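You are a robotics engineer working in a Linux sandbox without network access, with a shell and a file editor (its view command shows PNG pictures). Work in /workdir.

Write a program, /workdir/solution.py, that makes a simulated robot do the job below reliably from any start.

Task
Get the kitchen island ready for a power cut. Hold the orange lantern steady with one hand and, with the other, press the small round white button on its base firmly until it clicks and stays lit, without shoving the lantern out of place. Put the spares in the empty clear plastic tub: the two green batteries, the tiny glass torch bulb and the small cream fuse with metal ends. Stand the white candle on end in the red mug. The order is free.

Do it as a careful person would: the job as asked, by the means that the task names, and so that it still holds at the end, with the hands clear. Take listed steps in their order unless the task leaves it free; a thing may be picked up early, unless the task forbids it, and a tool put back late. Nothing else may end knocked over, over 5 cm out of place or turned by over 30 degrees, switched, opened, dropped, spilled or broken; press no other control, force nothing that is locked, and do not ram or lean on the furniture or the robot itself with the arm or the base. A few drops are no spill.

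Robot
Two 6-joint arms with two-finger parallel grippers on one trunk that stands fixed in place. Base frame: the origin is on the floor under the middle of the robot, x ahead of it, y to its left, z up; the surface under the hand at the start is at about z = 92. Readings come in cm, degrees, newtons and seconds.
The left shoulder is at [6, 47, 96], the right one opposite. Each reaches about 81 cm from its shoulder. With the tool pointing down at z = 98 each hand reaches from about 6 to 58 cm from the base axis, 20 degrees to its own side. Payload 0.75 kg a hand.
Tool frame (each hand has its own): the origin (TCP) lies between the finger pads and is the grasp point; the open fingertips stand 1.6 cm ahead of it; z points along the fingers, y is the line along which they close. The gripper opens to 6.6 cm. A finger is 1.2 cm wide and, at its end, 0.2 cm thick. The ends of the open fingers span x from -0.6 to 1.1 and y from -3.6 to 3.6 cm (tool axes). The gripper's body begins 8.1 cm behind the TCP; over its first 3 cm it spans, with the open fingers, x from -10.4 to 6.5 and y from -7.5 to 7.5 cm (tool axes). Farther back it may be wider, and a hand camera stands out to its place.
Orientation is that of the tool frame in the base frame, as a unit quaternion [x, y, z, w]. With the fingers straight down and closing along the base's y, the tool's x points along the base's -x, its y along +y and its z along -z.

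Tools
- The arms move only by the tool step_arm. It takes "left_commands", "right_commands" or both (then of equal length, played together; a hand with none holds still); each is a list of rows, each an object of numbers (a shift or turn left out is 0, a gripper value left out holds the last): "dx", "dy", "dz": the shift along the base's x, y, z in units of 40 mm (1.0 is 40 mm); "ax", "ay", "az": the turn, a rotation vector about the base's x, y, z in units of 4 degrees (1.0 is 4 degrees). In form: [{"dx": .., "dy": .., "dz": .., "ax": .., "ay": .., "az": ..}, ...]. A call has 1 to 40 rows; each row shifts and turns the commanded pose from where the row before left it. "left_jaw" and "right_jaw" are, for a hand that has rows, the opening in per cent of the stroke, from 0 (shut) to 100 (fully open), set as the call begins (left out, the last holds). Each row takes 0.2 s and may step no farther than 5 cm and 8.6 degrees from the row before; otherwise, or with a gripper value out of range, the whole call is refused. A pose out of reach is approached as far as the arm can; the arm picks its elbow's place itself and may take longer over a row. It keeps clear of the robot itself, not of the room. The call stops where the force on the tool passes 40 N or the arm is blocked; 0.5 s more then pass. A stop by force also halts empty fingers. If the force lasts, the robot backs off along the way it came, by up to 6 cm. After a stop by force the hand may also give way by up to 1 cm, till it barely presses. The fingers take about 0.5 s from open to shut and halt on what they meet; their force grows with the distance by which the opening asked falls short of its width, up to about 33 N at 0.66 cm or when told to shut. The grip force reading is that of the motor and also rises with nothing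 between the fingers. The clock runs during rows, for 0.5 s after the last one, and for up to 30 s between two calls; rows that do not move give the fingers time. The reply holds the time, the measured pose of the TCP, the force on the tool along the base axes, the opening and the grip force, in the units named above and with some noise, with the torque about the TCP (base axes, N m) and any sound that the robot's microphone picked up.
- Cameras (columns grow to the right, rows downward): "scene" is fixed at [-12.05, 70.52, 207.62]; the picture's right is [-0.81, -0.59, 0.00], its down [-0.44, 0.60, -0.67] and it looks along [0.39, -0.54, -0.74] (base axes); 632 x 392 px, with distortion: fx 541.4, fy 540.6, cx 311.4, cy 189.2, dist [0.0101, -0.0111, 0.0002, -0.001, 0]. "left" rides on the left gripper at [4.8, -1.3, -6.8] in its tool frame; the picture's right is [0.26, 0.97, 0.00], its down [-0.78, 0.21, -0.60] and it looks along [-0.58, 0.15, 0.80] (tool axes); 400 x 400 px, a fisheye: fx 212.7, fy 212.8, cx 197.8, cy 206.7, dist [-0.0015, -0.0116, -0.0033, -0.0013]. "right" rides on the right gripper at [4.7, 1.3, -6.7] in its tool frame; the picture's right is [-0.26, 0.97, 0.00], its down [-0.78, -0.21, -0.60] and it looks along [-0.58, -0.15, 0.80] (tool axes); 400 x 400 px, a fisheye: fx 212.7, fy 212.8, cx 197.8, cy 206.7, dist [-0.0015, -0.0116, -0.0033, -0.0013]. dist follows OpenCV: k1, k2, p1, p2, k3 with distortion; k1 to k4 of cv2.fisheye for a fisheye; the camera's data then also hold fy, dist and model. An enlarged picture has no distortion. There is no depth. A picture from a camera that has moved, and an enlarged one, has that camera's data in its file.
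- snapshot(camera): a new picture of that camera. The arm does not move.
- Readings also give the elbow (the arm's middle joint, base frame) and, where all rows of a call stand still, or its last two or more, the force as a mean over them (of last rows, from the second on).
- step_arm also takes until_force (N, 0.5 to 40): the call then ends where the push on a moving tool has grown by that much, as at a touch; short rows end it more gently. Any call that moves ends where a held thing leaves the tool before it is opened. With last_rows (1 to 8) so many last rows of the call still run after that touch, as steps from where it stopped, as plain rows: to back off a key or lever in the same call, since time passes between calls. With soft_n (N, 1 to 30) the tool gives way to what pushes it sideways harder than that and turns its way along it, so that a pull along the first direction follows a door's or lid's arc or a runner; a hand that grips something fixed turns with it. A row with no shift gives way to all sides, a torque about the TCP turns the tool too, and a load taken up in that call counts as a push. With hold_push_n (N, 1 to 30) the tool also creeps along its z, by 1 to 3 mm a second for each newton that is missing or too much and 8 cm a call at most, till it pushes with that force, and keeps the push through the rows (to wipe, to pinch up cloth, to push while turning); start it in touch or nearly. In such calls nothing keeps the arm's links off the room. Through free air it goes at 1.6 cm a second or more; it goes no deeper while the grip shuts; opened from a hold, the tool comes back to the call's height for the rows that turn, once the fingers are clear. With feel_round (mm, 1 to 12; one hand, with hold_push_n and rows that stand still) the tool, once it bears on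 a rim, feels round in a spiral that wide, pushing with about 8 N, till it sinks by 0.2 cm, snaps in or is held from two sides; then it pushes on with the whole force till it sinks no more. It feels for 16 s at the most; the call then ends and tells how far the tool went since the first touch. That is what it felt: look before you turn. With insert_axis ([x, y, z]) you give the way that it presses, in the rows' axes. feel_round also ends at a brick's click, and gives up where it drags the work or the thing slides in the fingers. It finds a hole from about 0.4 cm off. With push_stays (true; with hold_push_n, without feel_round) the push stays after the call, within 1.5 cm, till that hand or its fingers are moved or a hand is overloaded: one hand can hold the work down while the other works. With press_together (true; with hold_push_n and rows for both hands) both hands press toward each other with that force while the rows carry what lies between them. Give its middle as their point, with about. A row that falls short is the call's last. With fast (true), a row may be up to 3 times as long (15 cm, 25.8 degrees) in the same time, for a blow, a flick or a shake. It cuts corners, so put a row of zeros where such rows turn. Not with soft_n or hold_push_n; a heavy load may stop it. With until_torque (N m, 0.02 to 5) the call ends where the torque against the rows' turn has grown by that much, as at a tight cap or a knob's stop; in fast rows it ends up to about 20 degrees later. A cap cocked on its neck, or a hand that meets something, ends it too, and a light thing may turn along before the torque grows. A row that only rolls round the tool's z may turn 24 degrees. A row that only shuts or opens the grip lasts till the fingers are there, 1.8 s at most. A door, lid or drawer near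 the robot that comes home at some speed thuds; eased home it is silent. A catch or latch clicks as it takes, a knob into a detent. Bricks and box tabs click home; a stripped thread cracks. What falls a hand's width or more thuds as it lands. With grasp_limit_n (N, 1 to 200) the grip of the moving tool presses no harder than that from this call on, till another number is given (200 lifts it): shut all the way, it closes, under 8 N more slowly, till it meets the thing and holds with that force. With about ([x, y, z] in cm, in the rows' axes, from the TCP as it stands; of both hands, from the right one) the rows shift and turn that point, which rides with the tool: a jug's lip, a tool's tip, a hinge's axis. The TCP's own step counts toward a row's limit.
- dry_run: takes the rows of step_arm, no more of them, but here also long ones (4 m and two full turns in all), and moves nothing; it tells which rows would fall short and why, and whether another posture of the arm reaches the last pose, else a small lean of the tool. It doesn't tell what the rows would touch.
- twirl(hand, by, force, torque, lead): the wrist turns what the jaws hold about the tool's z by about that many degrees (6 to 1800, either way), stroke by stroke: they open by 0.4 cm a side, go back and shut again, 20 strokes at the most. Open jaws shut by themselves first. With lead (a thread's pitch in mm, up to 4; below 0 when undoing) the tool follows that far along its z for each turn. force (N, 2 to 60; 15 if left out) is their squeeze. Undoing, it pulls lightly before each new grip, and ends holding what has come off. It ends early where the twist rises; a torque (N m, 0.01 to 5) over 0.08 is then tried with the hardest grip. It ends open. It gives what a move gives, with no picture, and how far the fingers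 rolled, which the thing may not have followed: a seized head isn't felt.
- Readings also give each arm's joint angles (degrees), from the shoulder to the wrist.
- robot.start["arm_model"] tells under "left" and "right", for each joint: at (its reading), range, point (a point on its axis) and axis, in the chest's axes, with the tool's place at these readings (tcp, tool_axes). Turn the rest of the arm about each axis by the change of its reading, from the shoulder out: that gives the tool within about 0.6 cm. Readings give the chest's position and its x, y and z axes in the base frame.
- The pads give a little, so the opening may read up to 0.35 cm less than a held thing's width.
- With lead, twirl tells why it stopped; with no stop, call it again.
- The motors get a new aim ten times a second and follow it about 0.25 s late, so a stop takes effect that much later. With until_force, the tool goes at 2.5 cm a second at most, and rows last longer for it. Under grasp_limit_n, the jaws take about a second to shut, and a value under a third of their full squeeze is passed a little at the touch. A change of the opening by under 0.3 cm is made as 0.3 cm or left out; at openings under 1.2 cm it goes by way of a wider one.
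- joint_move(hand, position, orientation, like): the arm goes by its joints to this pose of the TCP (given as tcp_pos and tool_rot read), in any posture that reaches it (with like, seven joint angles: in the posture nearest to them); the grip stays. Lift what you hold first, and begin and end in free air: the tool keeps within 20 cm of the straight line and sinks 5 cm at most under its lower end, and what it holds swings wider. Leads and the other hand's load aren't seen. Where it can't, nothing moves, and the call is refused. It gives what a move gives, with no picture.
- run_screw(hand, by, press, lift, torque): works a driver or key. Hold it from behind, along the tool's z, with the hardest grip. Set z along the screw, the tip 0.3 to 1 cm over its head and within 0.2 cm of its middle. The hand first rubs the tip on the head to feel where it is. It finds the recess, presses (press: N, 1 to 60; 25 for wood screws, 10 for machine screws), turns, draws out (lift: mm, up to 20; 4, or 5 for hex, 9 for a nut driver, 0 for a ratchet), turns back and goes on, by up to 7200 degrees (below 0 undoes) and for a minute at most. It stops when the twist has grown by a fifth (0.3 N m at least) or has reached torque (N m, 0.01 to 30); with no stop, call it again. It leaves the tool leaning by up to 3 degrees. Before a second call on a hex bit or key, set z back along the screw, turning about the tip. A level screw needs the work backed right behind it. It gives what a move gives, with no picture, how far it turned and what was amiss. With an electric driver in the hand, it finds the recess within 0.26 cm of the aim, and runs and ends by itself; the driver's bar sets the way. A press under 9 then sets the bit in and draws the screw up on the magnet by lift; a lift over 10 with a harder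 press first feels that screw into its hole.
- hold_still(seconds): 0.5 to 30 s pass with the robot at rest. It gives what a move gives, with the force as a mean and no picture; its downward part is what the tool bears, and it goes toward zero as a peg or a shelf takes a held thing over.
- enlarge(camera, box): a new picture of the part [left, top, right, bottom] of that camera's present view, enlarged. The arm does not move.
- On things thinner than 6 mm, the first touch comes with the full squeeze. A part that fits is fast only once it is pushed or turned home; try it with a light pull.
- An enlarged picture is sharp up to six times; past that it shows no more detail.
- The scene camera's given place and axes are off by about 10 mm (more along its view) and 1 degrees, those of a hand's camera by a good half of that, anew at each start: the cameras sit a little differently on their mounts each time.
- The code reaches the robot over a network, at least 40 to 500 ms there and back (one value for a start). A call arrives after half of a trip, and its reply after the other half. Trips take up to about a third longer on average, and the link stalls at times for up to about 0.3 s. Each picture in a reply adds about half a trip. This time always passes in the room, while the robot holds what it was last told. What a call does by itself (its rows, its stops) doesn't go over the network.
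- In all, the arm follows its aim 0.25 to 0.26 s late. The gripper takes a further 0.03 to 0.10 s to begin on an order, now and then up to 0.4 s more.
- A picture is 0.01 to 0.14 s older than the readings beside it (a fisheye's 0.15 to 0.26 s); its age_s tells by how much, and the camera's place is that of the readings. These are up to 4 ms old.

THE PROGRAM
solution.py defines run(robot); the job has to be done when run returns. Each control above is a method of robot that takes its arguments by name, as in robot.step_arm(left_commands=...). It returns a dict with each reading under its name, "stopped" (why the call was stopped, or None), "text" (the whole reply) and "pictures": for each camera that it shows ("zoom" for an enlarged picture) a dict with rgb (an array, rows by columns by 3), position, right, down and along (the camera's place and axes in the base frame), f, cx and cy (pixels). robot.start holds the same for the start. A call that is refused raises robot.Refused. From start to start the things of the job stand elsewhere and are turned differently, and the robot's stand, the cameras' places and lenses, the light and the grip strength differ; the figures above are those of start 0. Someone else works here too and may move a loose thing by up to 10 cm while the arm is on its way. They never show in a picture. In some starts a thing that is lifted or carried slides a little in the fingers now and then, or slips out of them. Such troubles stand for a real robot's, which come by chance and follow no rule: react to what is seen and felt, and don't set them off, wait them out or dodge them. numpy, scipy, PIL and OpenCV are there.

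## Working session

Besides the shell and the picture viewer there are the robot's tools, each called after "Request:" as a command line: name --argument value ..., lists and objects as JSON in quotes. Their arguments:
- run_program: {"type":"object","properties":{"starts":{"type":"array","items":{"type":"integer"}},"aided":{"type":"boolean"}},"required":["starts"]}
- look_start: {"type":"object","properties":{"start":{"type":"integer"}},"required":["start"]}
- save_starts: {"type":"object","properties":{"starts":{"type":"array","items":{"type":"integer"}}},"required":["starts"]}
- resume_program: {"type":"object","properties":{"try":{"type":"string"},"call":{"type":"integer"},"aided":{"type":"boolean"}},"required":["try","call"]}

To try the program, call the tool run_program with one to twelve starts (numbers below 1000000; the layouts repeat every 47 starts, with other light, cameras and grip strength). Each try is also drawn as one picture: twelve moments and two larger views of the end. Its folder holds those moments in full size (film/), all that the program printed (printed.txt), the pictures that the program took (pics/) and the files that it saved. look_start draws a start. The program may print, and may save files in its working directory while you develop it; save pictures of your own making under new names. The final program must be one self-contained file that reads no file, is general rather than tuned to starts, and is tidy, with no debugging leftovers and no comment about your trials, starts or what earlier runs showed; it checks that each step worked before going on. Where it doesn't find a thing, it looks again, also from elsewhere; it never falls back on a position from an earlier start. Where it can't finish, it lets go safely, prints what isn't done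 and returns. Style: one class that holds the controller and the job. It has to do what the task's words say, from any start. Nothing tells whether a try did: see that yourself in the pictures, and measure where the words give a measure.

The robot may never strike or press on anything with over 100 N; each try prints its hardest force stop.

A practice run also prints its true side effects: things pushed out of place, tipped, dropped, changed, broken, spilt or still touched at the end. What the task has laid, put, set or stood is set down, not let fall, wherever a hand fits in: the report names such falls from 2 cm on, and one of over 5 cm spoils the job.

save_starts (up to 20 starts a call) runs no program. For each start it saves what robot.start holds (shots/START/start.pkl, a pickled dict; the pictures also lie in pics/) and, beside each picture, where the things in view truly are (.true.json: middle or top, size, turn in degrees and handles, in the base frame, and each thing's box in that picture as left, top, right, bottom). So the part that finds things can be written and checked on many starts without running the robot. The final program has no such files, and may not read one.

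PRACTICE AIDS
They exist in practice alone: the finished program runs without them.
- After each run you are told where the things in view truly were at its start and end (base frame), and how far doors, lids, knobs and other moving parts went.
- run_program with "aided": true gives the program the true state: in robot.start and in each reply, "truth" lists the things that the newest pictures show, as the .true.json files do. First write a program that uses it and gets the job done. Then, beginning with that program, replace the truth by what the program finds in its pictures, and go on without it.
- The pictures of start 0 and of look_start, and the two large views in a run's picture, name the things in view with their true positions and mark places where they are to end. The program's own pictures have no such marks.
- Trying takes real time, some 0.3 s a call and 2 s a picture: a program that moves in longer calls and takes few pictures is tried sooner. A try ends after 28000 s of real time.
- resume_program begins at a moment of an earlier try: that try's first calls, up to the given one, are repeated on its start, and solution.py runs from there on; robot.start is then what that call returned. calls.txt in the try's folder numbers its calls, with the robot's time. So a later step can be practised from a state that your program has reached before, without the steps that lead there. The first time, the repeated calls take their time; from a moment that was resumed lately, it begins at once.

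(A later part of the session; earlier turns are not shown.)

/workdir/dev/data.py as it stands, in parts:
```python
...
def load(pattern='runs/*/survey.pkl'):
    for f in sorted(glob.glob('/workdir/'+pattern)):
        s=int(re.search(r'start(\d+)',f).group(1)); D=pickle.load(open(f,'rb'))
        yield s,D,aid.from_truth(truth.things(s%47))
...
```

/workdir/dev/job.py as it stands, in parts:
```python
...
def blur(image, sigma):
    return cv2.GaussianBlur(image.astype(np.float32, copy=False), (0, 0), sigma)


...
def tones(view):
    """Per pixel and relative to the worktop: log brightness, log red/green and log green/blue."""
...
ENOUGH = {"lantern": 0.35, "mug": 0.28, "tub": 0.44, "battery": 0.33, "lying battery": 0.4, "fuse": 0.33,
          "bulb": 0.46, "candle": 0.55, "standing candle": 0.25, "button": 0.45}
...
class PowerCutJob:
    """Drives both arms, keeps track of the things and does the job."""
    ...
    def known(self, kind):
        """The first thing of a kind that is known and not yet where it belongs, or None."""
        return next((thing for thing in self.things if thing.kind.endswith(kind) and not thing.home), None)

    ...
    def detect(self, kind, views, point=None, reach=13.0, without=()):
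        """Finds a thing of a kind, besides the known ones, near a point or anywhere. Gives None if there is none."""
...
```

```bash
cd /workdir; cat src/80_lantern.py; cat dev/held_est.py dev/held_eval.py dev/exp_swing.py dev/inside_eval2.py
```

```text
    # -- the lantern

    def plan_press(self, lantern, count=30000):
        """The cheapest way to hold the lantern, at some pose, with one hand and press its button with the other."""
        others = self.standing([self.known("lantern")]) + [MAST]
        body, plans = thing_solids(lantern), []
        for presser in self.arms:
            holder = self.other(presser)
            tcp, tool, cost = presses(lantern, self.random, count)
            way, reach = self.reach_costs(presser, tcp, tool, 5 * heading(lantern.yaw - 90), strength=6)
            solids = others + [eased(part, on(lantern, BUTTON)) for part in body]
            cost = self.with_gaps(presser, way, cost + reach, solids, 0, most=count // 6)
            best = cost.argmin()
            if np.isfinite(cost[best]):
                presser_solids = [solid for q in way[[0, -1], best] for solid in arm_solids(presser, q)]
                holds = self.rate_grasps(holder, lantern, others + body + presser_solids,
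                                         strength=3, count=count // 3 + 3000, lifting=False)
                if len(holds.cost):
                    hold = among(holds, holds.cost.argmin())
                    plans.append(SimpleNamespace(presser=presser, tool=tool[best], posture=way[-1, best],
                                                 grasp=hold, cost=cost[best] + hold.cost))
        return cheapest(plans)

    def plan_shift(self, lantern, goal):
        """The cheapest clear way for the lantern to a pose: the poses along it, where it may rest, and its lift.

        It needs no lift for a turn, which can take it a little way too.
        """
        solids = self.standing([lantern]) + [lambda p: p[..., 0] - self.edge + 8]
        shift, swing, plans = goal.centre - lantern.centre, wrap(goal.yaw - lantern.yaw), []
        for swing in (swing, swing - 360 * np.sign(swing))[:1 + (abs(swing) > 100)]:
            share = np.linspace(0, 1, int(max(length(shift), abs(swing) / 6)) + 2)
            centres, yaws = lantern.centre + share[:, None] * shift, lantern.yaw + share * swing
            rooms = {lift: room_for("lantern", centres + 0.8 * lift * UP, about(2, yaws), solids) for lift in (0, 2, 7)}
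            needed, slides = min(1.0, rooms[0][0] - 0.2, rooms[0][-1] - 0.2), length(shift) < 0.8 + abs(swing) / 40
            plans += [SimpleNamespace(centres=centres, yaws=yaws, rests=rooms[0] > needed, lift=lift,
                                      cost=abs(swing) / 90 + 0.8 * length(shift) + 1.5 * lift)
                      for lift in rooms if rooms[lift].min() > needed and (lift or slides)]
        return cheapest(plans)

    def pressing_pose(self, lantern):
        """The pose, as near to its own as may be, at which the lantern can be held and its button reached."""
        plan = self.plan_press(lantern)
        best, least = lantern, plan.cost - 5 + 3 * self.misses if plan else np.inf
        distances = np.r_[np.zeros(40), np.sort(self.random.uniform(1, 22, 1200))]
        yaws = np.r_[np.linspace(0, 360, 40, endpoint=False), self.random.uniform(0, 360, 1200)]
        shifts = distances[:, None] * heading(self.random.uniform(0, 360, len(yaws)))
        centres = (self.lantern_place or lantern).centre + shifts
        reaches = np.array([length(centres + 10 * heading(yaws - 90) - arm.shoulder) for arm in self.arms])
        holds = np.array([length(centres - arm.shoulder) for arm in self.arms[::-1]])
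        room = room_for("lantern", centres, about(2, yaws), self.standing([lantern]))
        likely = (room > 1) & (centres[:, 0] > self.edge + 6.5) & ((reaches < 76) & (holds < 74)).any(0)
        for i in np.flatnonzero(likely):
            if 0.8 * distances[i] + 3 > least:
                break
            goal = make_thing("lantern", centres[i], yaws[i])
            shift = self.plan_shift(lantern, goal)
            plan = shift and shift.cost + 2.5 < least and self.plan_press(goal, 2400)
            if plan and plan.cost + shift.cost + 1 < least:
                cost = plan.cost + shift.cost + self.toil(lantern, shift)
                best, least = (goal, cost) if cost < least else (best, least)
        return best

    def toil(self, lantern, shift):
        """What the strokes cost that take the lantern all along a way. It is infinite if the arms cannot do so."""
        first, total = 0, 0.0
        while first < len(shift.yaws) - 1:
            stroke = cheapest(self.plan_stroke(arm, lantern, shift, first) for arm in self.arms)
            if stroke is None or total > 15:
                return np.inf
            first, total = stroke.last, total + 0.15 * stroke.cost * (stroke.last - first)
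        return total

    def plan_stroke(self, arm, lantern, shift, first=0):
        """The grasp with which an arm takes the lantern farthest and most easily along its way, from a step on."""
        solids, count = self.solids(arm, [lantern]), len(shift.yaws)
        start = make_thing("lantern", shift.centres[first], shift.yaws[first])
        grasp = self.rate_grasps(arm, start, solids + thing_solids(start), count=2500)
        q, going = grasp.way[:, 0], np.arange(len(grasp.cost))
        strain, costs = np.zeros(len(going)), np.full((count, len(going)), np.inf)
        for step in range(first, count):
            facing = about(2, shift.yaws[step])
            tcp, tool = shift.centres[step] + grasp.tcp[going] @ facing.T, facing @ grasp.tool[going]
            lifted, down, away = (self.solve(arm, tcp + offset, tool, np.sign(q[:, 4]))
                                  for offset in (shift.lift * UP, 0, grasp.back[going] @ facing.T))
            able = (comfort(arm, lifted) > 0) & (lifted[:, 2] - arm.crook > 34) & (np.abs(lifted - q).max(1) < 25)
            able[able] = self.gap(arm, lifted[able], solids, GRIPS["lantern"][1]) > 1.5
            strain[going] = np.maximum(strain[going], np.exp((62 + 25 * (shift.lift > 0) - lifted[:, 2]) / 12))
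            if shift.rests[step] and step > first:
                ends = going[able & (np.minimum(comfort(arm, down), comfort(arm, away)) > 0)]
                costs[step, ends] = (5 + grasp.cost + 6 * grasp.tool[:, 2, 1] ** 2 + strain)[ends] / (step - first)
            q, going = lifted[able], going[able]
        costs[-1] *= 0.7
        if not np.isfinite(costs).any():
            return None
        last, best = np.unravel_index(costs.argmin(), costs.shape)
        return SimpleNamespace(arm=arm, grasp=among(grasp, best), last=last, cost=costs[last, best])

    def see_lantern(self):
        """Follows the lantern with the scene camera. Its score tells how well it shows."""
        lantern = self.obtain("lantern")
        view = self.overview(lantern)
        found = settle(settle(lantern, [view], 1.5, self.random), [view], 0.5, self.random)
        anew = self.detect("lantern", [view], lantern.centre, without=[lantern])
        if anew and anew.score > found.score + 0.07:
            found = anew
        if found.score > ENOUGH["lantern"]:
            lantern.centre, lantern.yaw = found.centre, found.yaw
        lantern.score = found.score
        return lantern

    def take_handle(self, arm, lantern, grasp):
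        """Grips the lantern's handle, and gives the lantern's pose as that hand sees it."""
        planned = lantern.centre
        self.approach(arm, lantern, grasp)
        if length(self.see_lantern().centre - planned) > 1.5:
            raise Setback("the lantern has been moved")
        seen = settle(lantern, [self.glance(arm)], 0.5, self.random, free_height=True)
        if max(lantern.score, 1.4 * seen.score) < ENOUGH["lantern"]:
            raise Setback("the lantern does not show where it was")
        if length(seen.centre - lantern.centre) > 1.3:
            seen = lantern
        self.lantern_place = self.lantern_place or make_thing("lantern", lantern.centre, lantern.yaw)
        self.close_in(arm, seen, grasp)
        self.grip(arm, lantern, grasp)
        return seen

    def move_lantern(self, goal, within):
        """Brings the lantern by its handle to within some cm of a pose, in as many strokes as it takes."""
        for strokes in range(8):
            lantern = self.see_lantern()
            apart, askew = length(goal.centre - lantern.centre), abs(wrap(goal.yaw - lantern.yaw))
            if apart < within + 0.15 * strokes and askew < 10 + strokes:
                return lantern
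            shift = self.plan_shift(lantern, goal)
            stroke = shift and cheapest(self.plan_stroke(arm, lantern, shift) for arm in self.arms)
            if stroke:
                self.stroke(lantern, shift, stroke)
            elif apart < 3:     # too far away to be lifted, it may yet be turned nearly where it stands
                goal = make_thing("lantern", 0.75 * goal.centre + 0.25 * lantern.centre, goal.yaw)
            else:
                raise Setback("there is no way to move the lantern")
        raise Setback("the lantern does not come to its place")

    def stroke(self, lantern, shift, stroke):
        """Takes up most of the lantern's weight, moves it some steps along its way and lets go of it."""
        arm, steps = stroke.arm, slice(stroke.last + 1)
        lever = about(2, self.take_handle(arm, lantern, stroke.grasp).yaw) @ stroke.grasp.tcp
        (tcp, tool), turns = self.pose(arm), about(2, shift.yaws[steps] - shift.yaws[0])
        tcps = tcp - lever + turns @ lever + shift.centres[steps] - shift.centres[0] + shift.lift * UP
        self.bear(arm, RELIEF * UP, self.joints(arm))
        if shift.lift:
            self.glide(arm, tcps[0], tool, pace=0.4)
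        path = self.solve(arm, tcps, turns @ tool, np.sign(self.joints(arm)[4]))
        self.drive(arm, path[1:], pace=0.4 if shift.lift else 0.9)
        if shift.lift:
            self.glide(arm, tcps[-1] + (1.2 - shift.lift) * UP, turns[-1] @ tool, within=0.3, pace=0.4)
        self.check_grip(arm)
        self.let_go_of_handle(arm)
        self.park(arm)

    def let_go_of_handle(self, arm):
        """Rests the lantern on the worktop where it is and takes the hand away."""
        grasp, (tcp, tool) = arm.held.grasp, self.pose(arm)
        rest = np.r_[tcp[:2], self.pose(arm, arm.held.posture)[0][2]]
        if tcp[2] > rest[2] + 0.3:
            self.drive(arm, self.line(arm, self.joints(arm), rest, tool), pace=0.4)
        self.bear(arm, np.zeros(3), self.joints(arm))
        tcp, tool = self.pose(arm)
        arm.way_out = tcp + tool @ grasp.tool.T @ grasp.back, tool
        self.release(arm, GRIPS["lantern"][1])
        self.withdraw(arm)

    def find_button(self, arm, lantern, tool):
        """Brings a shut hand close before the button, locating that from two views on the way."""
        button, views = make_thing("button", lantern.centre, lantern.yaw), []
        inward = heading(lantern.yaw + 90)
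        for back, spread in ((2.2, 0.9), (1.5, 0.5)):
            views.append(self.glance(arm))
            button = settle(button, views, spread, self.random, free_height=True)
            if button.score < ENOUGH["button"]:
                raise Setback("the button does not show")
            tcp = on(button, BUTTON) - touch_points(tool, inward)
            arm.way_out = tcp - 5 * inward, tool
            self.glide(arm, tcp - back * inward, tool, within=0.25)
        return tcp, inward

    def push_button(self, arm, tcp, inward):
        """Feeds a fingertip forward until the button clicks, presses it home and eases off again."""
        tool, holder = self.pose(arm)[1], self.other(arm)
        for back in (1.0, 0.5):
            self.drive(arm, self.line(arm, self.joints(arm), tcp - back * inward, tool), pace=0.5)
        pushed, gained, deepest, steps = 0.0, 1.0, 1.4, 30
        while steps and (self.clicked or pushed < 24):
            q, (here, facing) = self.joints(arm), self.pose(arm)
            depth = (here - tcp) @ inward
            aside = here - tcp - depth * inward
            if length(aside) > 0.8 or depth > deepest:
                break
            step = self.solve(arm, here - 0.4 * aside + 0.2 * (gained > 0.06) * inward, facing, np.sign(q[4])) - q
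            if gained <= 0.06:
                step, pushed = step + joint_torques(arm, q, 2 * inward) / STIFFNESS, pushed + 2
            if pushed > 10 and not self.clicked:
                self.bear(holder, holder.burden - 2 * UP, holder.held.posture)
            self.shift_aim(arm, arm.aim + step)
            gained, steps = (self.pose(arm)[0] - here) @ inward, steps - 1
            if self.clicked:
                deepest, steps = min(deepest, depth + gained + 0.3), min(steps, 4)
        self.shift_aim(arm, self.aim_for(arm, self.joints(arm)))

    def light_lantern(self):
        """Holds the lantern down by its handle and presses its button with the other hand."""
        if self.clicked:
            return
        lantern = self.move_lantern(self.pressing_pose(self.see_lantern()), within=1.6)
        plan = self.plan_press(lantern)
        if plan is None:
            raise Setback("the hands cannot reach both handle and button")
        presser, holder = plan.presser, self.other(plan.presser)
        self.set_jaw(presser, 0)
        self.take_handle(holder, lantern, plan.grasp)
        self.misses += 1
        self.travel(presser, plan.posture)
        self.bear(holder, -12 * UP, holder.held.posture)
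        self.push_button(presser, *self.find_button(presser, lantern, plan.tool))
        self.withdraw(presser)
        self.let_go_of_handle(holder)
        if not self.clicked:
            raise Setback("the button did not click")

    def restore_lantern(self):
        """Puts the lantern back as it stood, if it had to be turned or moved."""
        if self.lantern_place:
            self.move_lantern(self.lantern_place, within=1.0)
import inspect
src=inspect.getsource(job.silhouette).replace('straight):','straight, fine=1):').replace('count = int(np.clip(size / radius, 2, 6))','count = fine * int(np.clip(size / radius, 2, 6))').replace('25 if straight else 13','12 * (fine + bool(straight)) + 1').replace('shares / (shares.sum(1, keepdims=True) + 1e-9))','shares)')
exec(src)
def grasp_seen(view, grasp, random):
    foot, tip, radius = (np.array(part, float) for part in SHAPES["candle"][0])
    layers, pivot = np.dstack([blur(tones(view),0.7), view.seen]), TIP - [0, 0, 0.9]

    def changed(changes):
        tools = grasp.tool @ about(1, -changes[:, 0])
        return grasp.tcp + grasp.tool @ pivot - tools @ pivot + changes[:, 1:], tools

    def scores(changes, slack):
        tcps, tools = changed(changes)
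        eyes = tcps + tools @ view.position
        points, outward, lengths = silhouette(foot, tip, radius, eyes, 0, fine=4)
        deep, inner, outer = (sample(layers, project(view, (points + step * outward - tcps[:, None]) @ tools))
                              for step in (-slack - 0.3, -slack, slack))
        edge = ramp(length(inner - outer) - length(inner - deep), 0.0, 0.2) * ramp(length(inner[..., 1:3]), 0.4, 0.2)
        weights = lengths * inner[..., 3] * outer[..., 3] / length(points - eyes[:, None])
        possible = np.sum((foot - tcps) * tools[..., 2], axis=1) > -7
        return possible * np.sum(weights * (edge - 0.4), axis=1) / 2 - changes[:, 1:] ** 2 @ [0.01, 0.2, 0.2]

    grid = np.array([[angle, slide, 0, 0] for angle in range(-180, 180, 4) for slide in (-2, -1, 0, 1)], float)
    first = grid[scores(grid, 0.25).argmax()]
    change, score = climb(lambda changes, slack: scores(first + changes, slack), [5, 0.5, 0.12, 0.15], 0.22, 0.07, random)
    tcp, tool = changed((first + change)[None])
    return SimpleNamespace(tcp=tcp[0], tool=tool[0]), score, scores(np.zeros((1, 4)), 0.25)[0]
import sys,glob,pickle,time; sys.path.insert(0,'/workdir/dev')
import job
from job import *
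np.set_printoptions(suppress=True,linewidth=200,precision=1)
if not hasattr(job,'grasp_seen'): exec(open('/workdir/dev/held_est.py').read())
C=[]
for f in sorted(glob.glob('/workdir/runs/*/held.pkl')):
    for c in pickle.load(open(f,'rb')):
        if c['kind']=='candle': c['run']=f.split('/')[-2]; C.append(c)
def true_angle(c):
    p,R=c['pose']; t=[t for t in c['raw'] if 'candle' in t['name']][0]; a=np.arange(-180,180,.5)
    w=about(1,a)@c['tool'][0]; piv=TIP-[0,0,.9]; reach=(c['tcp']+c['tool']@piv)[0]; cen=p+(piv-reach*w)@R.T; ez=np.abs((w@R.T)[:,2])
    e=length(cen-t['centre'])**2/.7**2+(16*ez+2.1*np.sqrt(1-ez**2)-np.ptp(t['foot_top_z']))**2/.4**2
    return a[e.argmin()]
tiles=[]; errs=[]; t0=time.time()
for c in C:
    v=c['view']; seen=np.ones((400,400),np.uint8); v=SimpleNamespace(**{**vars(v),'position':c['lens'],'axes':c['lens_axes'],'seen':seen,'cues':{}})
    for side in (-1,1): paint(seen,project(v,finger_outline(side,c['opening'])),0)
    rows,cols=np.indices(seen.shape); seen[(np.hypot(cols-v.centre[0],rows-v.centre[1])>v.focal[0])|(rows>v.centre[1]+.58*v.focal[1])]=0; v.seen=grow(seen,-2)
    g=SimpleNamespace(tcp=c['tcp'],tool=c['tool']); h,score,old=grasp_seen(v,g,np.random.default_rng(0))
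    a=turn_between(g.tool.T,h.tool.T)[1]; ta=true_angle(c); e=wrap(a-ta); errs.append(abs(e)); foot=bearing((about(1,ta)@-c['tool'][0])[[2,0]])
    slide=(h.tcp+h.tool@(TIP-[0,0,.9])-g.tcp-g.tool@(TIP-[0,0,.9]))
    if abs(e)>9 or score<0.15 or '-v' in sys.argv:
        print(c['run'],c['n'],f'true {ta:.0f} (foot {foot:.0f}) est {a:.0f} score {score:.2f} old {old:.2f} slide',slide)
        im=np.ascontiguousarray(v.rgb[...,::-1]).copy(); im[...,0][v.seen==0]=120
        for x in (-8,8): cv2.polylines(im,[project(v,(ring(np.array([x,0,1.05]),[1,0,0],1.05)-h.tcp)@h.tool).astype(np.int32)],True,(255,0,255),1)
        pts=silhouette(np.array([-8,0,1.05]),np.array([8,0,1.05]),1.05,(h.tcp+h.tool@v.position)[None],0)[0][0]
        for q in project(v,(pts-h.tcp)@h.tool): cv2.circle(im,tuple(np.clip(q,-99,999).astype(int).tolist()),2,(0,0,255),-1)
        im=im[:340,60:340].copy(); cv2.putText(im,f"{c['run'][1:3]}_{c['run'][9:]} {c['n']} {ta:.0f}/{a:.0f}",(2,335),0,0.55,(0,255,0),1); tiles.append(im)
print(len(C),'cases; err percentiles',np.percentile(errs,[50,80,90,95,100]),'s each',round((time.time()-t0)/len(C),2))
tiles=tiles[:18] or [np.zeros((340,280,3),np.uint8)]
while len(tiles)%6: tiles.append(tiles[0]*0)
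cv2.imwrite('/tmp/a.png',np.vstack([np.hstack(tiles[i:i+6]) for i in range(0,len(tiles),6)]))
import sys,shutil,copy,pickle; sys.path.insert(0,'/workdir/dev')
import trace_job, harness, job
from job import *
def bare(v): return v and SimpleNamespace(**{k:({} if k=='cues' else x) for k,x in vars(v).items() if k!='arm'})
def body(robot):
    s=trace_job.Traced(robot); s.attempt(s.survey); rnd=np.random.default_rng(int(1000*robot.start['left_tcp_pos'][0])); cases=[]
    def mugs():
        mug=s.obtain('mug'); out=[]
        for _ in range(3): out.append(dict(views=[bare(v) for v in s.look_into(mug)],things=copy.deepcopy(s.things),edge=s.edge))
        pickle.dump(out,open('emptymug.pkl','wb'))
    s.attempt(mugs)
    s.attempt(lambda: s.pick(s.obtain('candle'),[s.obtain('mug')])); arm=next(a for a in s.arms if a.held)
    arm.held.spheres=np.vstack([arm.held.spheres,[[0,0,8,3.]]])
    def go(pitch,flip):
        for _ in range(300):
            tool=about(2,rnd.uniform(-60,60))@about(1,-pitch)@DOWN@about(2,180*flip); tcp=np.array([rnd.uniform(33,50),arm.shoulder[1]+rnd.uniform(-8,12),TOP+rnd.uniform(25,30)])
            q,ease=s.postures(arm,tcp,tool)
            if ease>3 and s.gap(arm,q,s.solids(arm))>4 and length(tcp-s.known('lantern').centre-20*UP)>21:
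                path=s.route(arm,q)
                if path: s.travel(arm,q,path); return True
    def keep():
        v=s.snap(arm); s.call('snapshot',camera='scene') if not any('candle' in t['name'] for t in s.raw) else None
        cases.append(dict(n=len(s.robot.log)-1,kind='candle',view=bare(v),pose=s.pose(arm),lens=arm.lens+arm.lens_error,lens_axes=arm.lens_axes,opening=arm.opening,width=s.width(arm),
            tcp=arm.held.grasp.tcp,tool=arm.held.grasp.tool,raw=copy.deepcopy(s.raw),reg=v.points is not None,arm=arm.name))
        s.say('kept',s.width(arm),[t for t in s.raw if 'candle' in t['name']]); pickle.dump(cases,open('held.pkl','wb'))
    keep()
    for k in range(4):
        if not go(rnd.uniform(0,65),rnd.integers(2)): continue
        s.set_jaw(arm,0,1); s.call("hold_still",seconds=[1,3,2,5][k]); s.set_jaw(arm,0)
        if s.width(arm)<1: break
        keep()
        if go(rnd.uniform(60,95),rnd.integers(2)): keep()
def run(robot):
    shutil.copy('/workdir/dev/job.py','job.py'); harness.main(robot,body)
import sys,glob,pickle; sys.path.insert(0,'/workdir/dev')
import job
from job import *
LOOKS['bulb cap']=LOOKS['bulb'][:1]; ENOUGH['bulb cap']=0; ENOUGH['bulb']=0; ENOUGH['fuse']=0
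nv,reach,lift=int(sys.argv[1]),float(sys.argv[2]),float(sys.argv[3])
pos,neg,fs=[],[],[]
for f in sorted(glob.glob('/workdir/runs/*/inside.pkl')):
    for c in pickle.load(open(f,'rb')):
        s=PowerCutJob.__new__(PowerCutJob); s.things=c['things']; s.edge=c['edge']; s.random=np.random.default_rng(0)
        tub=s.known('tub'); t=next((x for x in s.things if x.kind==c['let_go'].kind),c['let_go'])
        views=[moved(v,np.r_[-lift*UP,0,0,0]) for v in c['views'][:nv]]
        s.things=[x for x in s.things if x.kind!='fuse' and (x.kind!='bulb' or not x.home)]
        fuse=s.detect('fuse',views,tub.centre,reach=reach,without=[tub]); s.things+=[fuse]*bool(fuse); fs.append(round(fuse.score,2) if fuse else 0)
        T=[x for x in c['truth'] if x.kind=='bulb']; inside=bool(T) and length(T[0].centre-tub.centre)<6.5
        out=[s.detect(k,views,tub.centre,reach=reach,without=[tub]) for k in ('bulb','bulb cap')]
        sc=[o.score if o else 0 for o in out]; err=[round(float(length(o.centre-T[0].centre)),1) if o and inside else -1 for o in out]
        (pos if inside else neg).append((*np.round(sc,2).tolist(),*err,f.split('/')[-2],c['n']))
print(sys.argv[1:],len(pos),'pos',len(neg),'neg; fuse',sorted(fs)[:8])
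for k in (0,1):
    print(' pos',k,[(p[k],p[2+k]) for p in sorted(pos,key=lambda p:p[k])[:10]]); print(' neg',k,[(p[k],p[4][:3]+p[4][9:]) for p in sorted(neg,key=lambda p:-p[k])[:5]])
    print(' errs',sorted(p[2+k] for p in pos)[-8:])
```

```bash
cd /workdir; ls runs/*/emptymug.pkl | wc -l; ls runs/*/inside.pkl | wc -l; cat dev/inside_eval.py; cat dev/inside.py; cat dev/held.py; cat > dev/empty_eval.py <<'EOF'
import sys,glob,pickle; sys.path.insert(0,'/workdir/dev')
import job
from job import *
ENOUGH['standing candle']=0
for f in sorted(glob.glob('/workdir/runs/*/emptymug.pkl')):
    out=[]
    for c in pickle.load(open(f,'rb')):
        s=PowerCutJob.__new__(PowerCutJob); s.things=c['things']; s.edge=c['edge']; s.random=np.random.default_rng(0)
        mug=s.known('mug'); t=s.known('candle')
        x=s.detect('standing candle',c['views'],mug.centre,reach=2.8,without=[mug])
        out.append(round(x.score,2) if x else 0)
    print(f.split('/')[-2],out)
EOF
python3 dev/empty_eval.py
```

```text
10
56
import sys,glob,pickle; sys.path.insert(0,'/workdir/dev')
import job
from job import *
LOOKS['bulb cap']=LOOKS['bulb'][:1]; ENOUGH['bulb cap']=0; ENOUGH['bulb']=0
pos,neg=[],[]
for f in sorted(glob.glob('/workdir/runs/*/inside.pkl')):
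    for c in pickle.load(open(f,'rb')):
        s=PowerCutJob.__new__(PowerCutJob); s.things=c['things']; s.edge=c['edge']; s.random=np.random.default_rng(0)
        tub=s.known('tub'); t=next((x for x in s.things if x.kind==c['let_go'].kind),c['let_go'])
        if t.kind=='fuse':
            if not s.shows_inside(t,tub,c['views']): continue
            s.things=s.besides([t])+[t]
        T=[x for x in c['truth'] if x.kind=='bulb']; inside=bool(T) and length(T[0].centre-tub.centre)<6.5
        out=[s.detect(k,c['views'],tub.centre,reach=4.8,without=[tub]+[t]*(t.kind=='bulb')) for k in ('bulb','bulb cap')]
        sc=[o.score if o else 0 for o in out]; err=[round(float(length(o.centre-T[0].centre)),1) if o and inside else -1 for o in out]
        (pos if inside else neg).append((*np.round(sc,2).tolist(),*err,f.split('/')[-2],c['n']))
print(len(pos),'pos',len(neg),'neg')
for k in (0,1):
    print('pos',k,[(p[k],p[2+k]) for p in sorted(pos,key=lambda p:p[k])[:22]]); print('neg',k,[(p[k],p[4][:3]+p[4][9:]) for p in sorted(neg,key=lambda p:-p[k])[:8]])
    print('errs',sorted(p[2+k] for p in pos)[-12:])
print(sorted(pos,key=lambda p:p[1])[:6])
tiles=[]
for p in [p for p in pos if p[1]<0.46 or p[3]>2.2]+[p for p in neg if p[1]>0.39]:
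    c=next(c for c in pickle.load(open(f'/workdir/runs/{p[4]}/inside.pkl','rb')) if c['n']==p[5]); tub=next(t for t in c['things'] if t.kind=='tub')
    row=[]
    for v in c['views']:
        v=hiding(v,[t for t in c['things'] if t.kind=='fuse' and c['let_go'].kind=='bulb'])
        px=project(v,tub.centre+UP); h=7.5*v.focal[0]/length(v.position-tub.centre); s=130/h
        im=np.clip(v.rgb[...,::-1],0,255).astype(np.uint8).copy(); im[...,0][v.seen==0]=255
        row.append(cv2.warpAffine(im,np.array([[s,0,130-s*px[0]],[0,s,130-s*px[1]]]),(260,260),flags=cv2.INTER_CUBIC))
    while len(row)<2: row.append(row[0]*0)
    t=np.hstack(row); cv2.putText(t,f'{p[4][:3]}_{p[4][9:]} {p[1]} {p[3]}',(3,15),0,0.55,(0,0,255),2); tiles.append(t)
while len(tiles)%3: tiles.append(tiles[0]*0)
cv2.imwrite('/tmp/a.png',np.vstack([np.hstack(tiles[i:i+3]) for i in range(0,len(tiles),3)]))
"""Replays a run with its own job.py up to the batteries; keeps the views that look into the tub."""
import sys,pickle,importlib.util,io,contextlib,os,copy
sys.path.insert(0,'/workdir/dev')
run=os.path.abspath(sys.argv[1]); spec=importlib.util.spec_from_file_location('job',run+'/job.py'); job=importlib.util.module_from_spec(spec); sys.modules['job']=job; spec.loader.exec_module(job)
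import harness, trace_job
from types import SimpleNamespace
os.chdir('/tmp'); cases=[]
def bare(v): return v and SimpleNamespace(**{k:({} if k=='cues' else x) for k,x in vars(v).items() if k!='arm'})
class R(trace_job.Traced):
    def look_into(s,c):
        views=super().look_into(c)
        cases.append(dict(n=len(s.robot.log)-1,views=[bare(v) for v in views],things=copy.deepcopy(s.things),let_go=copy.deepcopy(s.let_go),edge=s.edge,truth=copy.deepcopy(s.truth)))
        return views
    def deliver(s,kind,*a):
        if kind=='battery': raise harness.End('battery')
        return super().deliver(kind,*a)
rec=harness.Recorder(harness.Replay(run))
with contextlib.redirect_stdout(io.StringIO()):
    try: R(rec).run(); e='done'
    except harness.End as x: e=x
print(run[-14:],e,len(cases),'cases'); pickle.dump(cases,open(run+'/inside.pkl','wb'))
"""Replays a run with its own job.py; keeps the hand pictures taken with a load, the planned grasp and the truth."""
import sys,pickle,importlib.util,io,contextlib,os,copy
sys.path.insert(0,'/workdir/dev')
run=os.path.abspath(sys.argv[1]); spec=importlib.util.spec_from_file_location('job',run+'/job.py'); job=importlib.util.module_from_spec(spec); sys.modules['job']=job; spec.loader.exec_module(job)
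import harness, numpy as np
from types import SimpleNamespace
os.chdir('/tmp'); cases=[]
def bare(v): return v and SimpleNamespace(**{k:({} if k=='cues' else x) for k,x in vars(v).items() if k!='arm'})
import trace_job
class R(trace_job.Traced):
    def snap(s,arm):
        v=super().snap(arm)
        if arm.held and arm.held.thing.kind!='lantern':
            cases.append(dict(n=len(s.robot.log)-1,kind=arm.held.thing.kind,view=bare(v),pose=s.pose(arm),lens=arm.lens+arm.lens_error,lens_axes=arm.lens_axes,
              opening=arm.opening,width=s.width(arm),tcp=arm.held.grasp.tcp,tool=arm.held.grasp.tool,raw=copy.deepcopy(s.raw),reg=v.points is not None,arm=arm.name))
        return v
    def light_lantern(s): raise harness.End('lantern')
rec=harness.Recorder(harness.Replay(run))
with contextlib.redirect_stdout(io.StringIO()):
    try: R(rec).run(); e='done'
    except harness.End as x: e=x
print(run[-14:],e,len(cases),'cases'); pickle.dump(cases,open(run+'/held.pkl','wb'))
036_start11011 [0, 0, 0.17]
036_start300 [0, 0, 0]
037_start301 [0, 0, 0]
037_start302 [0, 0, 0]
037_start303 [0, 0, 0]
037_start304 [0, 0, 0]
037_start305 [0.21, 0.23, 0.2]
037_start306 [0, 0, 0]
037_start307 [0, 0, 0]
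037_start308 [0, 0, 0]
```

```bash
cd /workdir; python3 dev/held_eval.py
```

```text
027_start189 177 true -0 (foot -52) est 121 score 0.04 old 0.10 slide [-0.2 -0.2  0. ]
027_start192 197 true 3 (foot -81) est 179 score 0.18 old 0.21 slide [ 0.4  0.  -0. ]
027_start193 165 true 0 (foot -88) est -144 score 0.17 old 0.33 slide [-1.7 -0.   0. ]
027_start194 192 true -3 (foot -66) est -172 score -0.01 old 0.21 slide [ 0.7 -0.1 -0.1]
027_start196 187 true -12 (foot 78) est -1 score 0.42 old 0.39 slide [ 1.1 -0.   0. ]
027_start196 197 true -8 (foot 82) est 2 score 0.47 old 0.45 slide [ 0.9 -0.   0.1]
027_start196 207 true -6 (foot 84) est 4 score 0.44 old 0.45 slide [0.9 0.  0.1]
027_start196 247 true -10 (foot 80) est 0 score 0.47 old 0.49 slide [-0. -0. -0.]
027_start196 257 true -8 (foot 81) est 2 score 0.46 old 0.46 slide [ 0.6 -0.  -0. ]
028_start206 161 true -1 (foot -76) est 178 score 0.00 old 0.19 slide [0.5 0.  0. ]
029_start216 194 true -7 (foot -88) est -155 score 0.07 old 0.13 slide [-1.6 -0.1 -0.1]
029_start219 163 true 2 (foot -87) est -175 score 0.26 old 0.29 slide [-0.7 -0.  -0.1]
032_start34 182 true -2 (foot -92) est -169 score 0.20 old 0.22 slide [-0.1  0.1 -0. ]
036_start11011 64 true -4 (foot 81) est -1 score 0.15 old 0.11 slide [ 0.1 -0.   0.1]
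036_start300 61 true -2 (foot -85) est 179 score -0.04 old 0.04 slide [0.2 0.  0.1]
036_start300 66 true 90 (foot 7) est -144 score -0.00 old -0.07 slide [-0.7 -0.   0. ]
036_start300 73 true 92 (foot 8) est 92 score 0.11 old 0.02 slide [ 0.   0.  -0.2]
036_start300 80 true 96 (foot 13) est 37 score -0.00 old -0.06 slide [-1.  0.  0.]
036_start300 87 true 97 (foot 14) est 92 score 0.12 old -0.09 slide [-0.   0.1 -0.2]
037_start302 66 true 94 (foot 4) est 101 score 0.13 old -0.09 slide [ 0. -0. -0.]
037_start302 68 true 102 (foot 11) est -161 score 0.07 old 0.03 slide [ 1.3  0.1 -0.1]
037_start302 75 true 18 (foot -72) est -153 score 0.16 old -0.12 slide [-1.  -0.1  0.1]
037_start302 87 true 158 (foot 67) est -137 score -0.03 old -0.05 slide [-1.7  0.1 -0. ]
037_start303 60 true 0 (foot -80) est -1 score 0.15 old 0.18 slide [-0.  0.  0.]
037_start303 72 true 0 (foot -80) est -1 score 0.15 old 0.15 slide [-0.9  0.  -0.1]
037_start303 82 true -1 (foot -81) est -160 score 0.20 old 0.29 slide [-0.7 -0.2  0. ]
037_start304 71 true -3 (foot 63) est 61 score -0.00 old 0.22 slide [-0.2 -0.1  0.1]
037_start305 60 true 0 (foot 57) est -5 score -0.02 old 0.25 slide [-0.8  0.1  0.1]
037_start305 72 true -2 (foot 54) est 0 score 0.11 old 0.22 slide [-0.5  0.   0.1]
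037_start305 87 true -0 (foot 56) est -2 score 0.13 old 0.32 slide [-0.2  0.1  0.1]
037_start306 59 true 0 (foot -86) est -0 score 0.10 old 0.11 slide [ 0.1  0.  -0. ]
037_start306 66 true -11 (foot -97) est -0 score 0.23 old 0.27 slide [0.1 0.  0. ]
037_start306 73 true -2 (foot -89) est -31 score 0.01 old 0.09 slide [ 0.1 -0.1 -0.1]
037_start306 85 true -1 (foot -87) est -148 score -0.00 old 0.09 slide [-0.4 -0.1 -0. ]
037_start307 60 true 0 (foot -84) est -27 score -0.01 old -0.04 slide [-0.9 -0.1  0.1]
037_start307 65 true 8 (foot -76) est 5 score 0.12 old 0.06 slide [ 0.2 -0.1  0.1]
037_start307 68 true 4 (foot -81) est -161 score 0.01 old 0.09 slide [-0.7 -0.1  0.1]
037_start307 73 true 9 (foot -75) est 6 score 0.12 old 0.09 slide [ 0.2 -0.1  0. ]
037_start307 75 true 8 (foot -76) est 7 score 0.14 old 0.15 slide [ 0.2 -0.  -0. ]
037_start307 80 true 8 (foot -76) est 5 score 0.11 old 0.06 slide [ 0.2 -0.1  0.1]
037_start307 83 true 12 (foot -72) est 14 score 0.10 old 0.12 slide [ 0.2 -0.   0. ]
037_start308 70 true -144 (foot -53) est -176 score 0.08 old -0.01 slide [-0.1  0.1  0.1]
037_start308 72 true -149 (foot -57) est 16 score 0.03 old 0.02 slide [-0.  0.  0.]
037_start308 77 true -138 (foot -47) est -178 score -0.00 old -0.16 slide [-0.1  0.1  0.1]
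037_start308 79 true -149 (foot -57) est -169 score 0.11 old -0.09 slide [-0.1  0.   0.1]
037_start308 84 true -66 (foot 26) est -32 score 0.06 old 0.02 slide [ 0.2 -0.1 -0. ]
152 cases; err percentiles [  3.1   9.3  94.5 165.  179.1] s each 0.07
```

View /tmp/a.png

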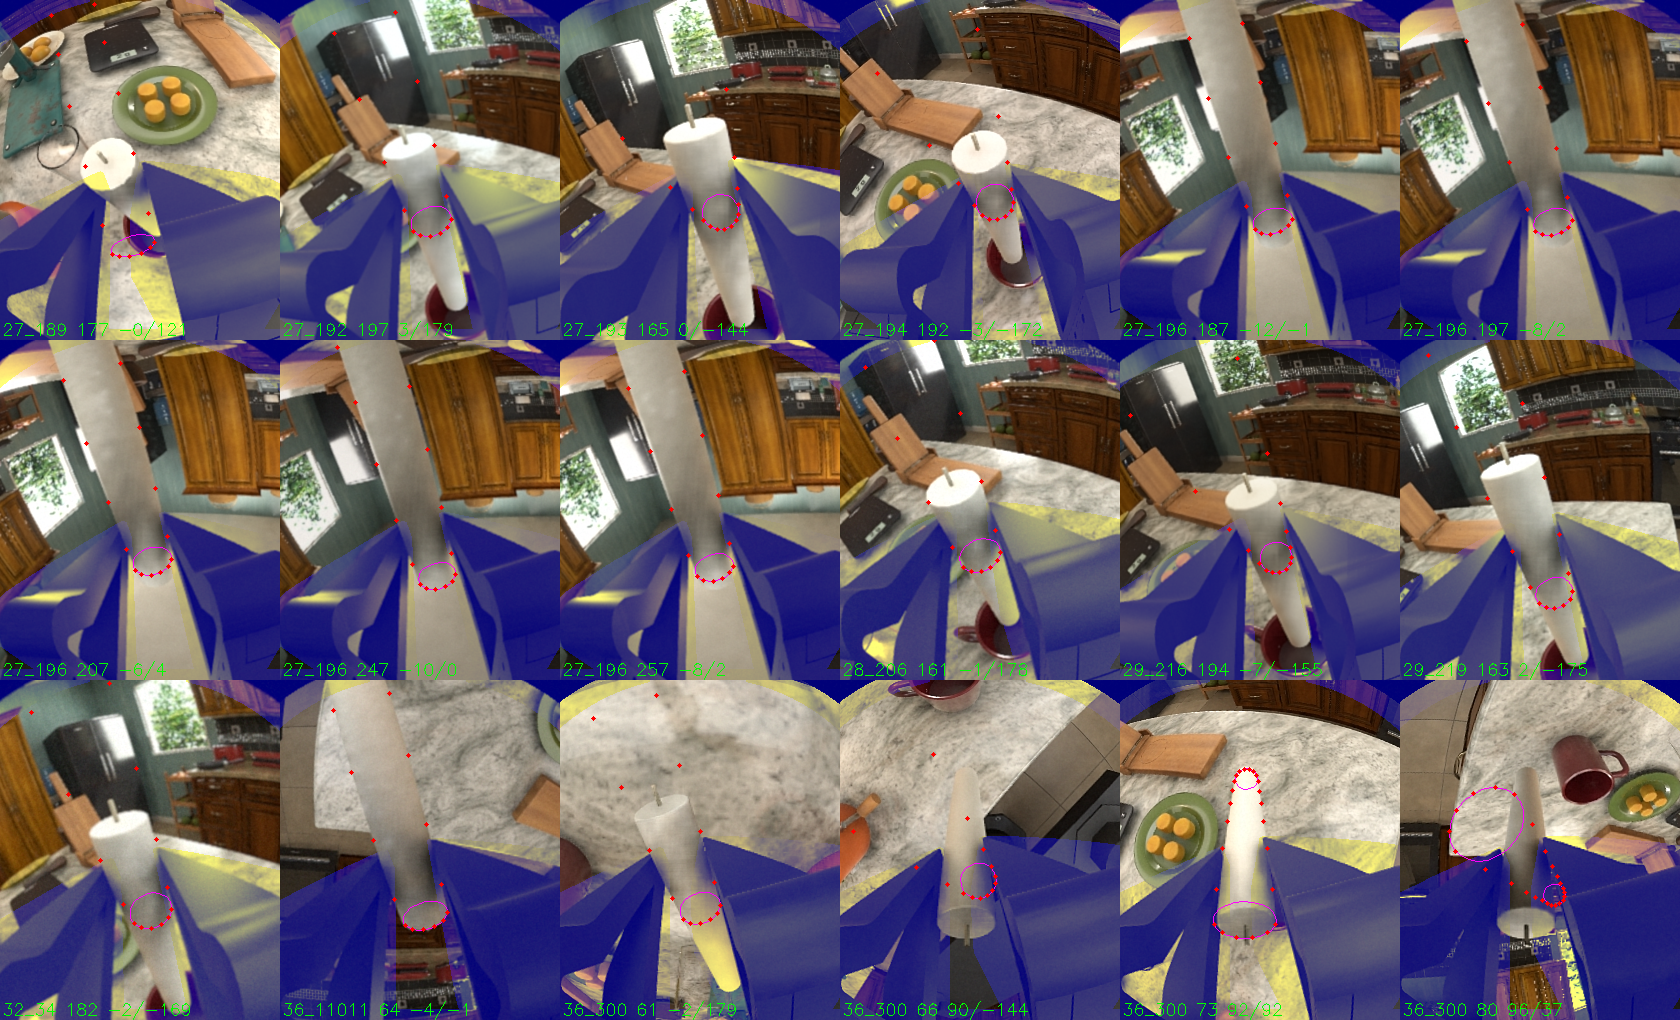

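```bash
cd /workdir; cat > /tmp/tex.py <<'EOF'
import sys,glob,pickle,time; sys.path.insert(0,'/workdir/dev')
import job
from job import *
C=[]
for f in sorted(glob.glob('/workdir/runs/*/held.pkl')):
    for c in pickle.load(open(f,'rb')):
        if c['kind']=='candle': c['run']=f.split('/')[-2]; C.append(c)
want=[('027_start189',177),('027_start194',192),('036_start300',61),('036_start300',66),('036_start300',80),('037_start302',68),('037_start302',75),('037_start305',60),('037_start307',60),('037_start308',70),('037_start308',77),('037_start308',84)]
tiles=[]
for r,n in want:
    c=next(c for c in C if c['run']==r and c['n']==n); v=c['view']; v.cues={}
    lev=blur(tones(v)[...,0],0.9)
    T=np.sqrt(np.maximum(cv2.cornerMinEigenVal(lev,5,ksize=3),0))
    im=np.ascontiguousarray(v.rgb[...,::-1])[:340,60:340]
    t=cv2.applyColorMap(np.clip(T/0.025*255,0,255).astype(np.uint8),cv2.COLORMAP_VIRIDIS)[:340,60:340]
    tiles+= [im,t]
cv2.imwrite('/tmp/a.png',np.vstack([np.hstack(tiles[i:i+6]) for i in range(0,len(tiles),6)]))
EOF
python3 /tmp/tex.py
```

```text
(no output)
```

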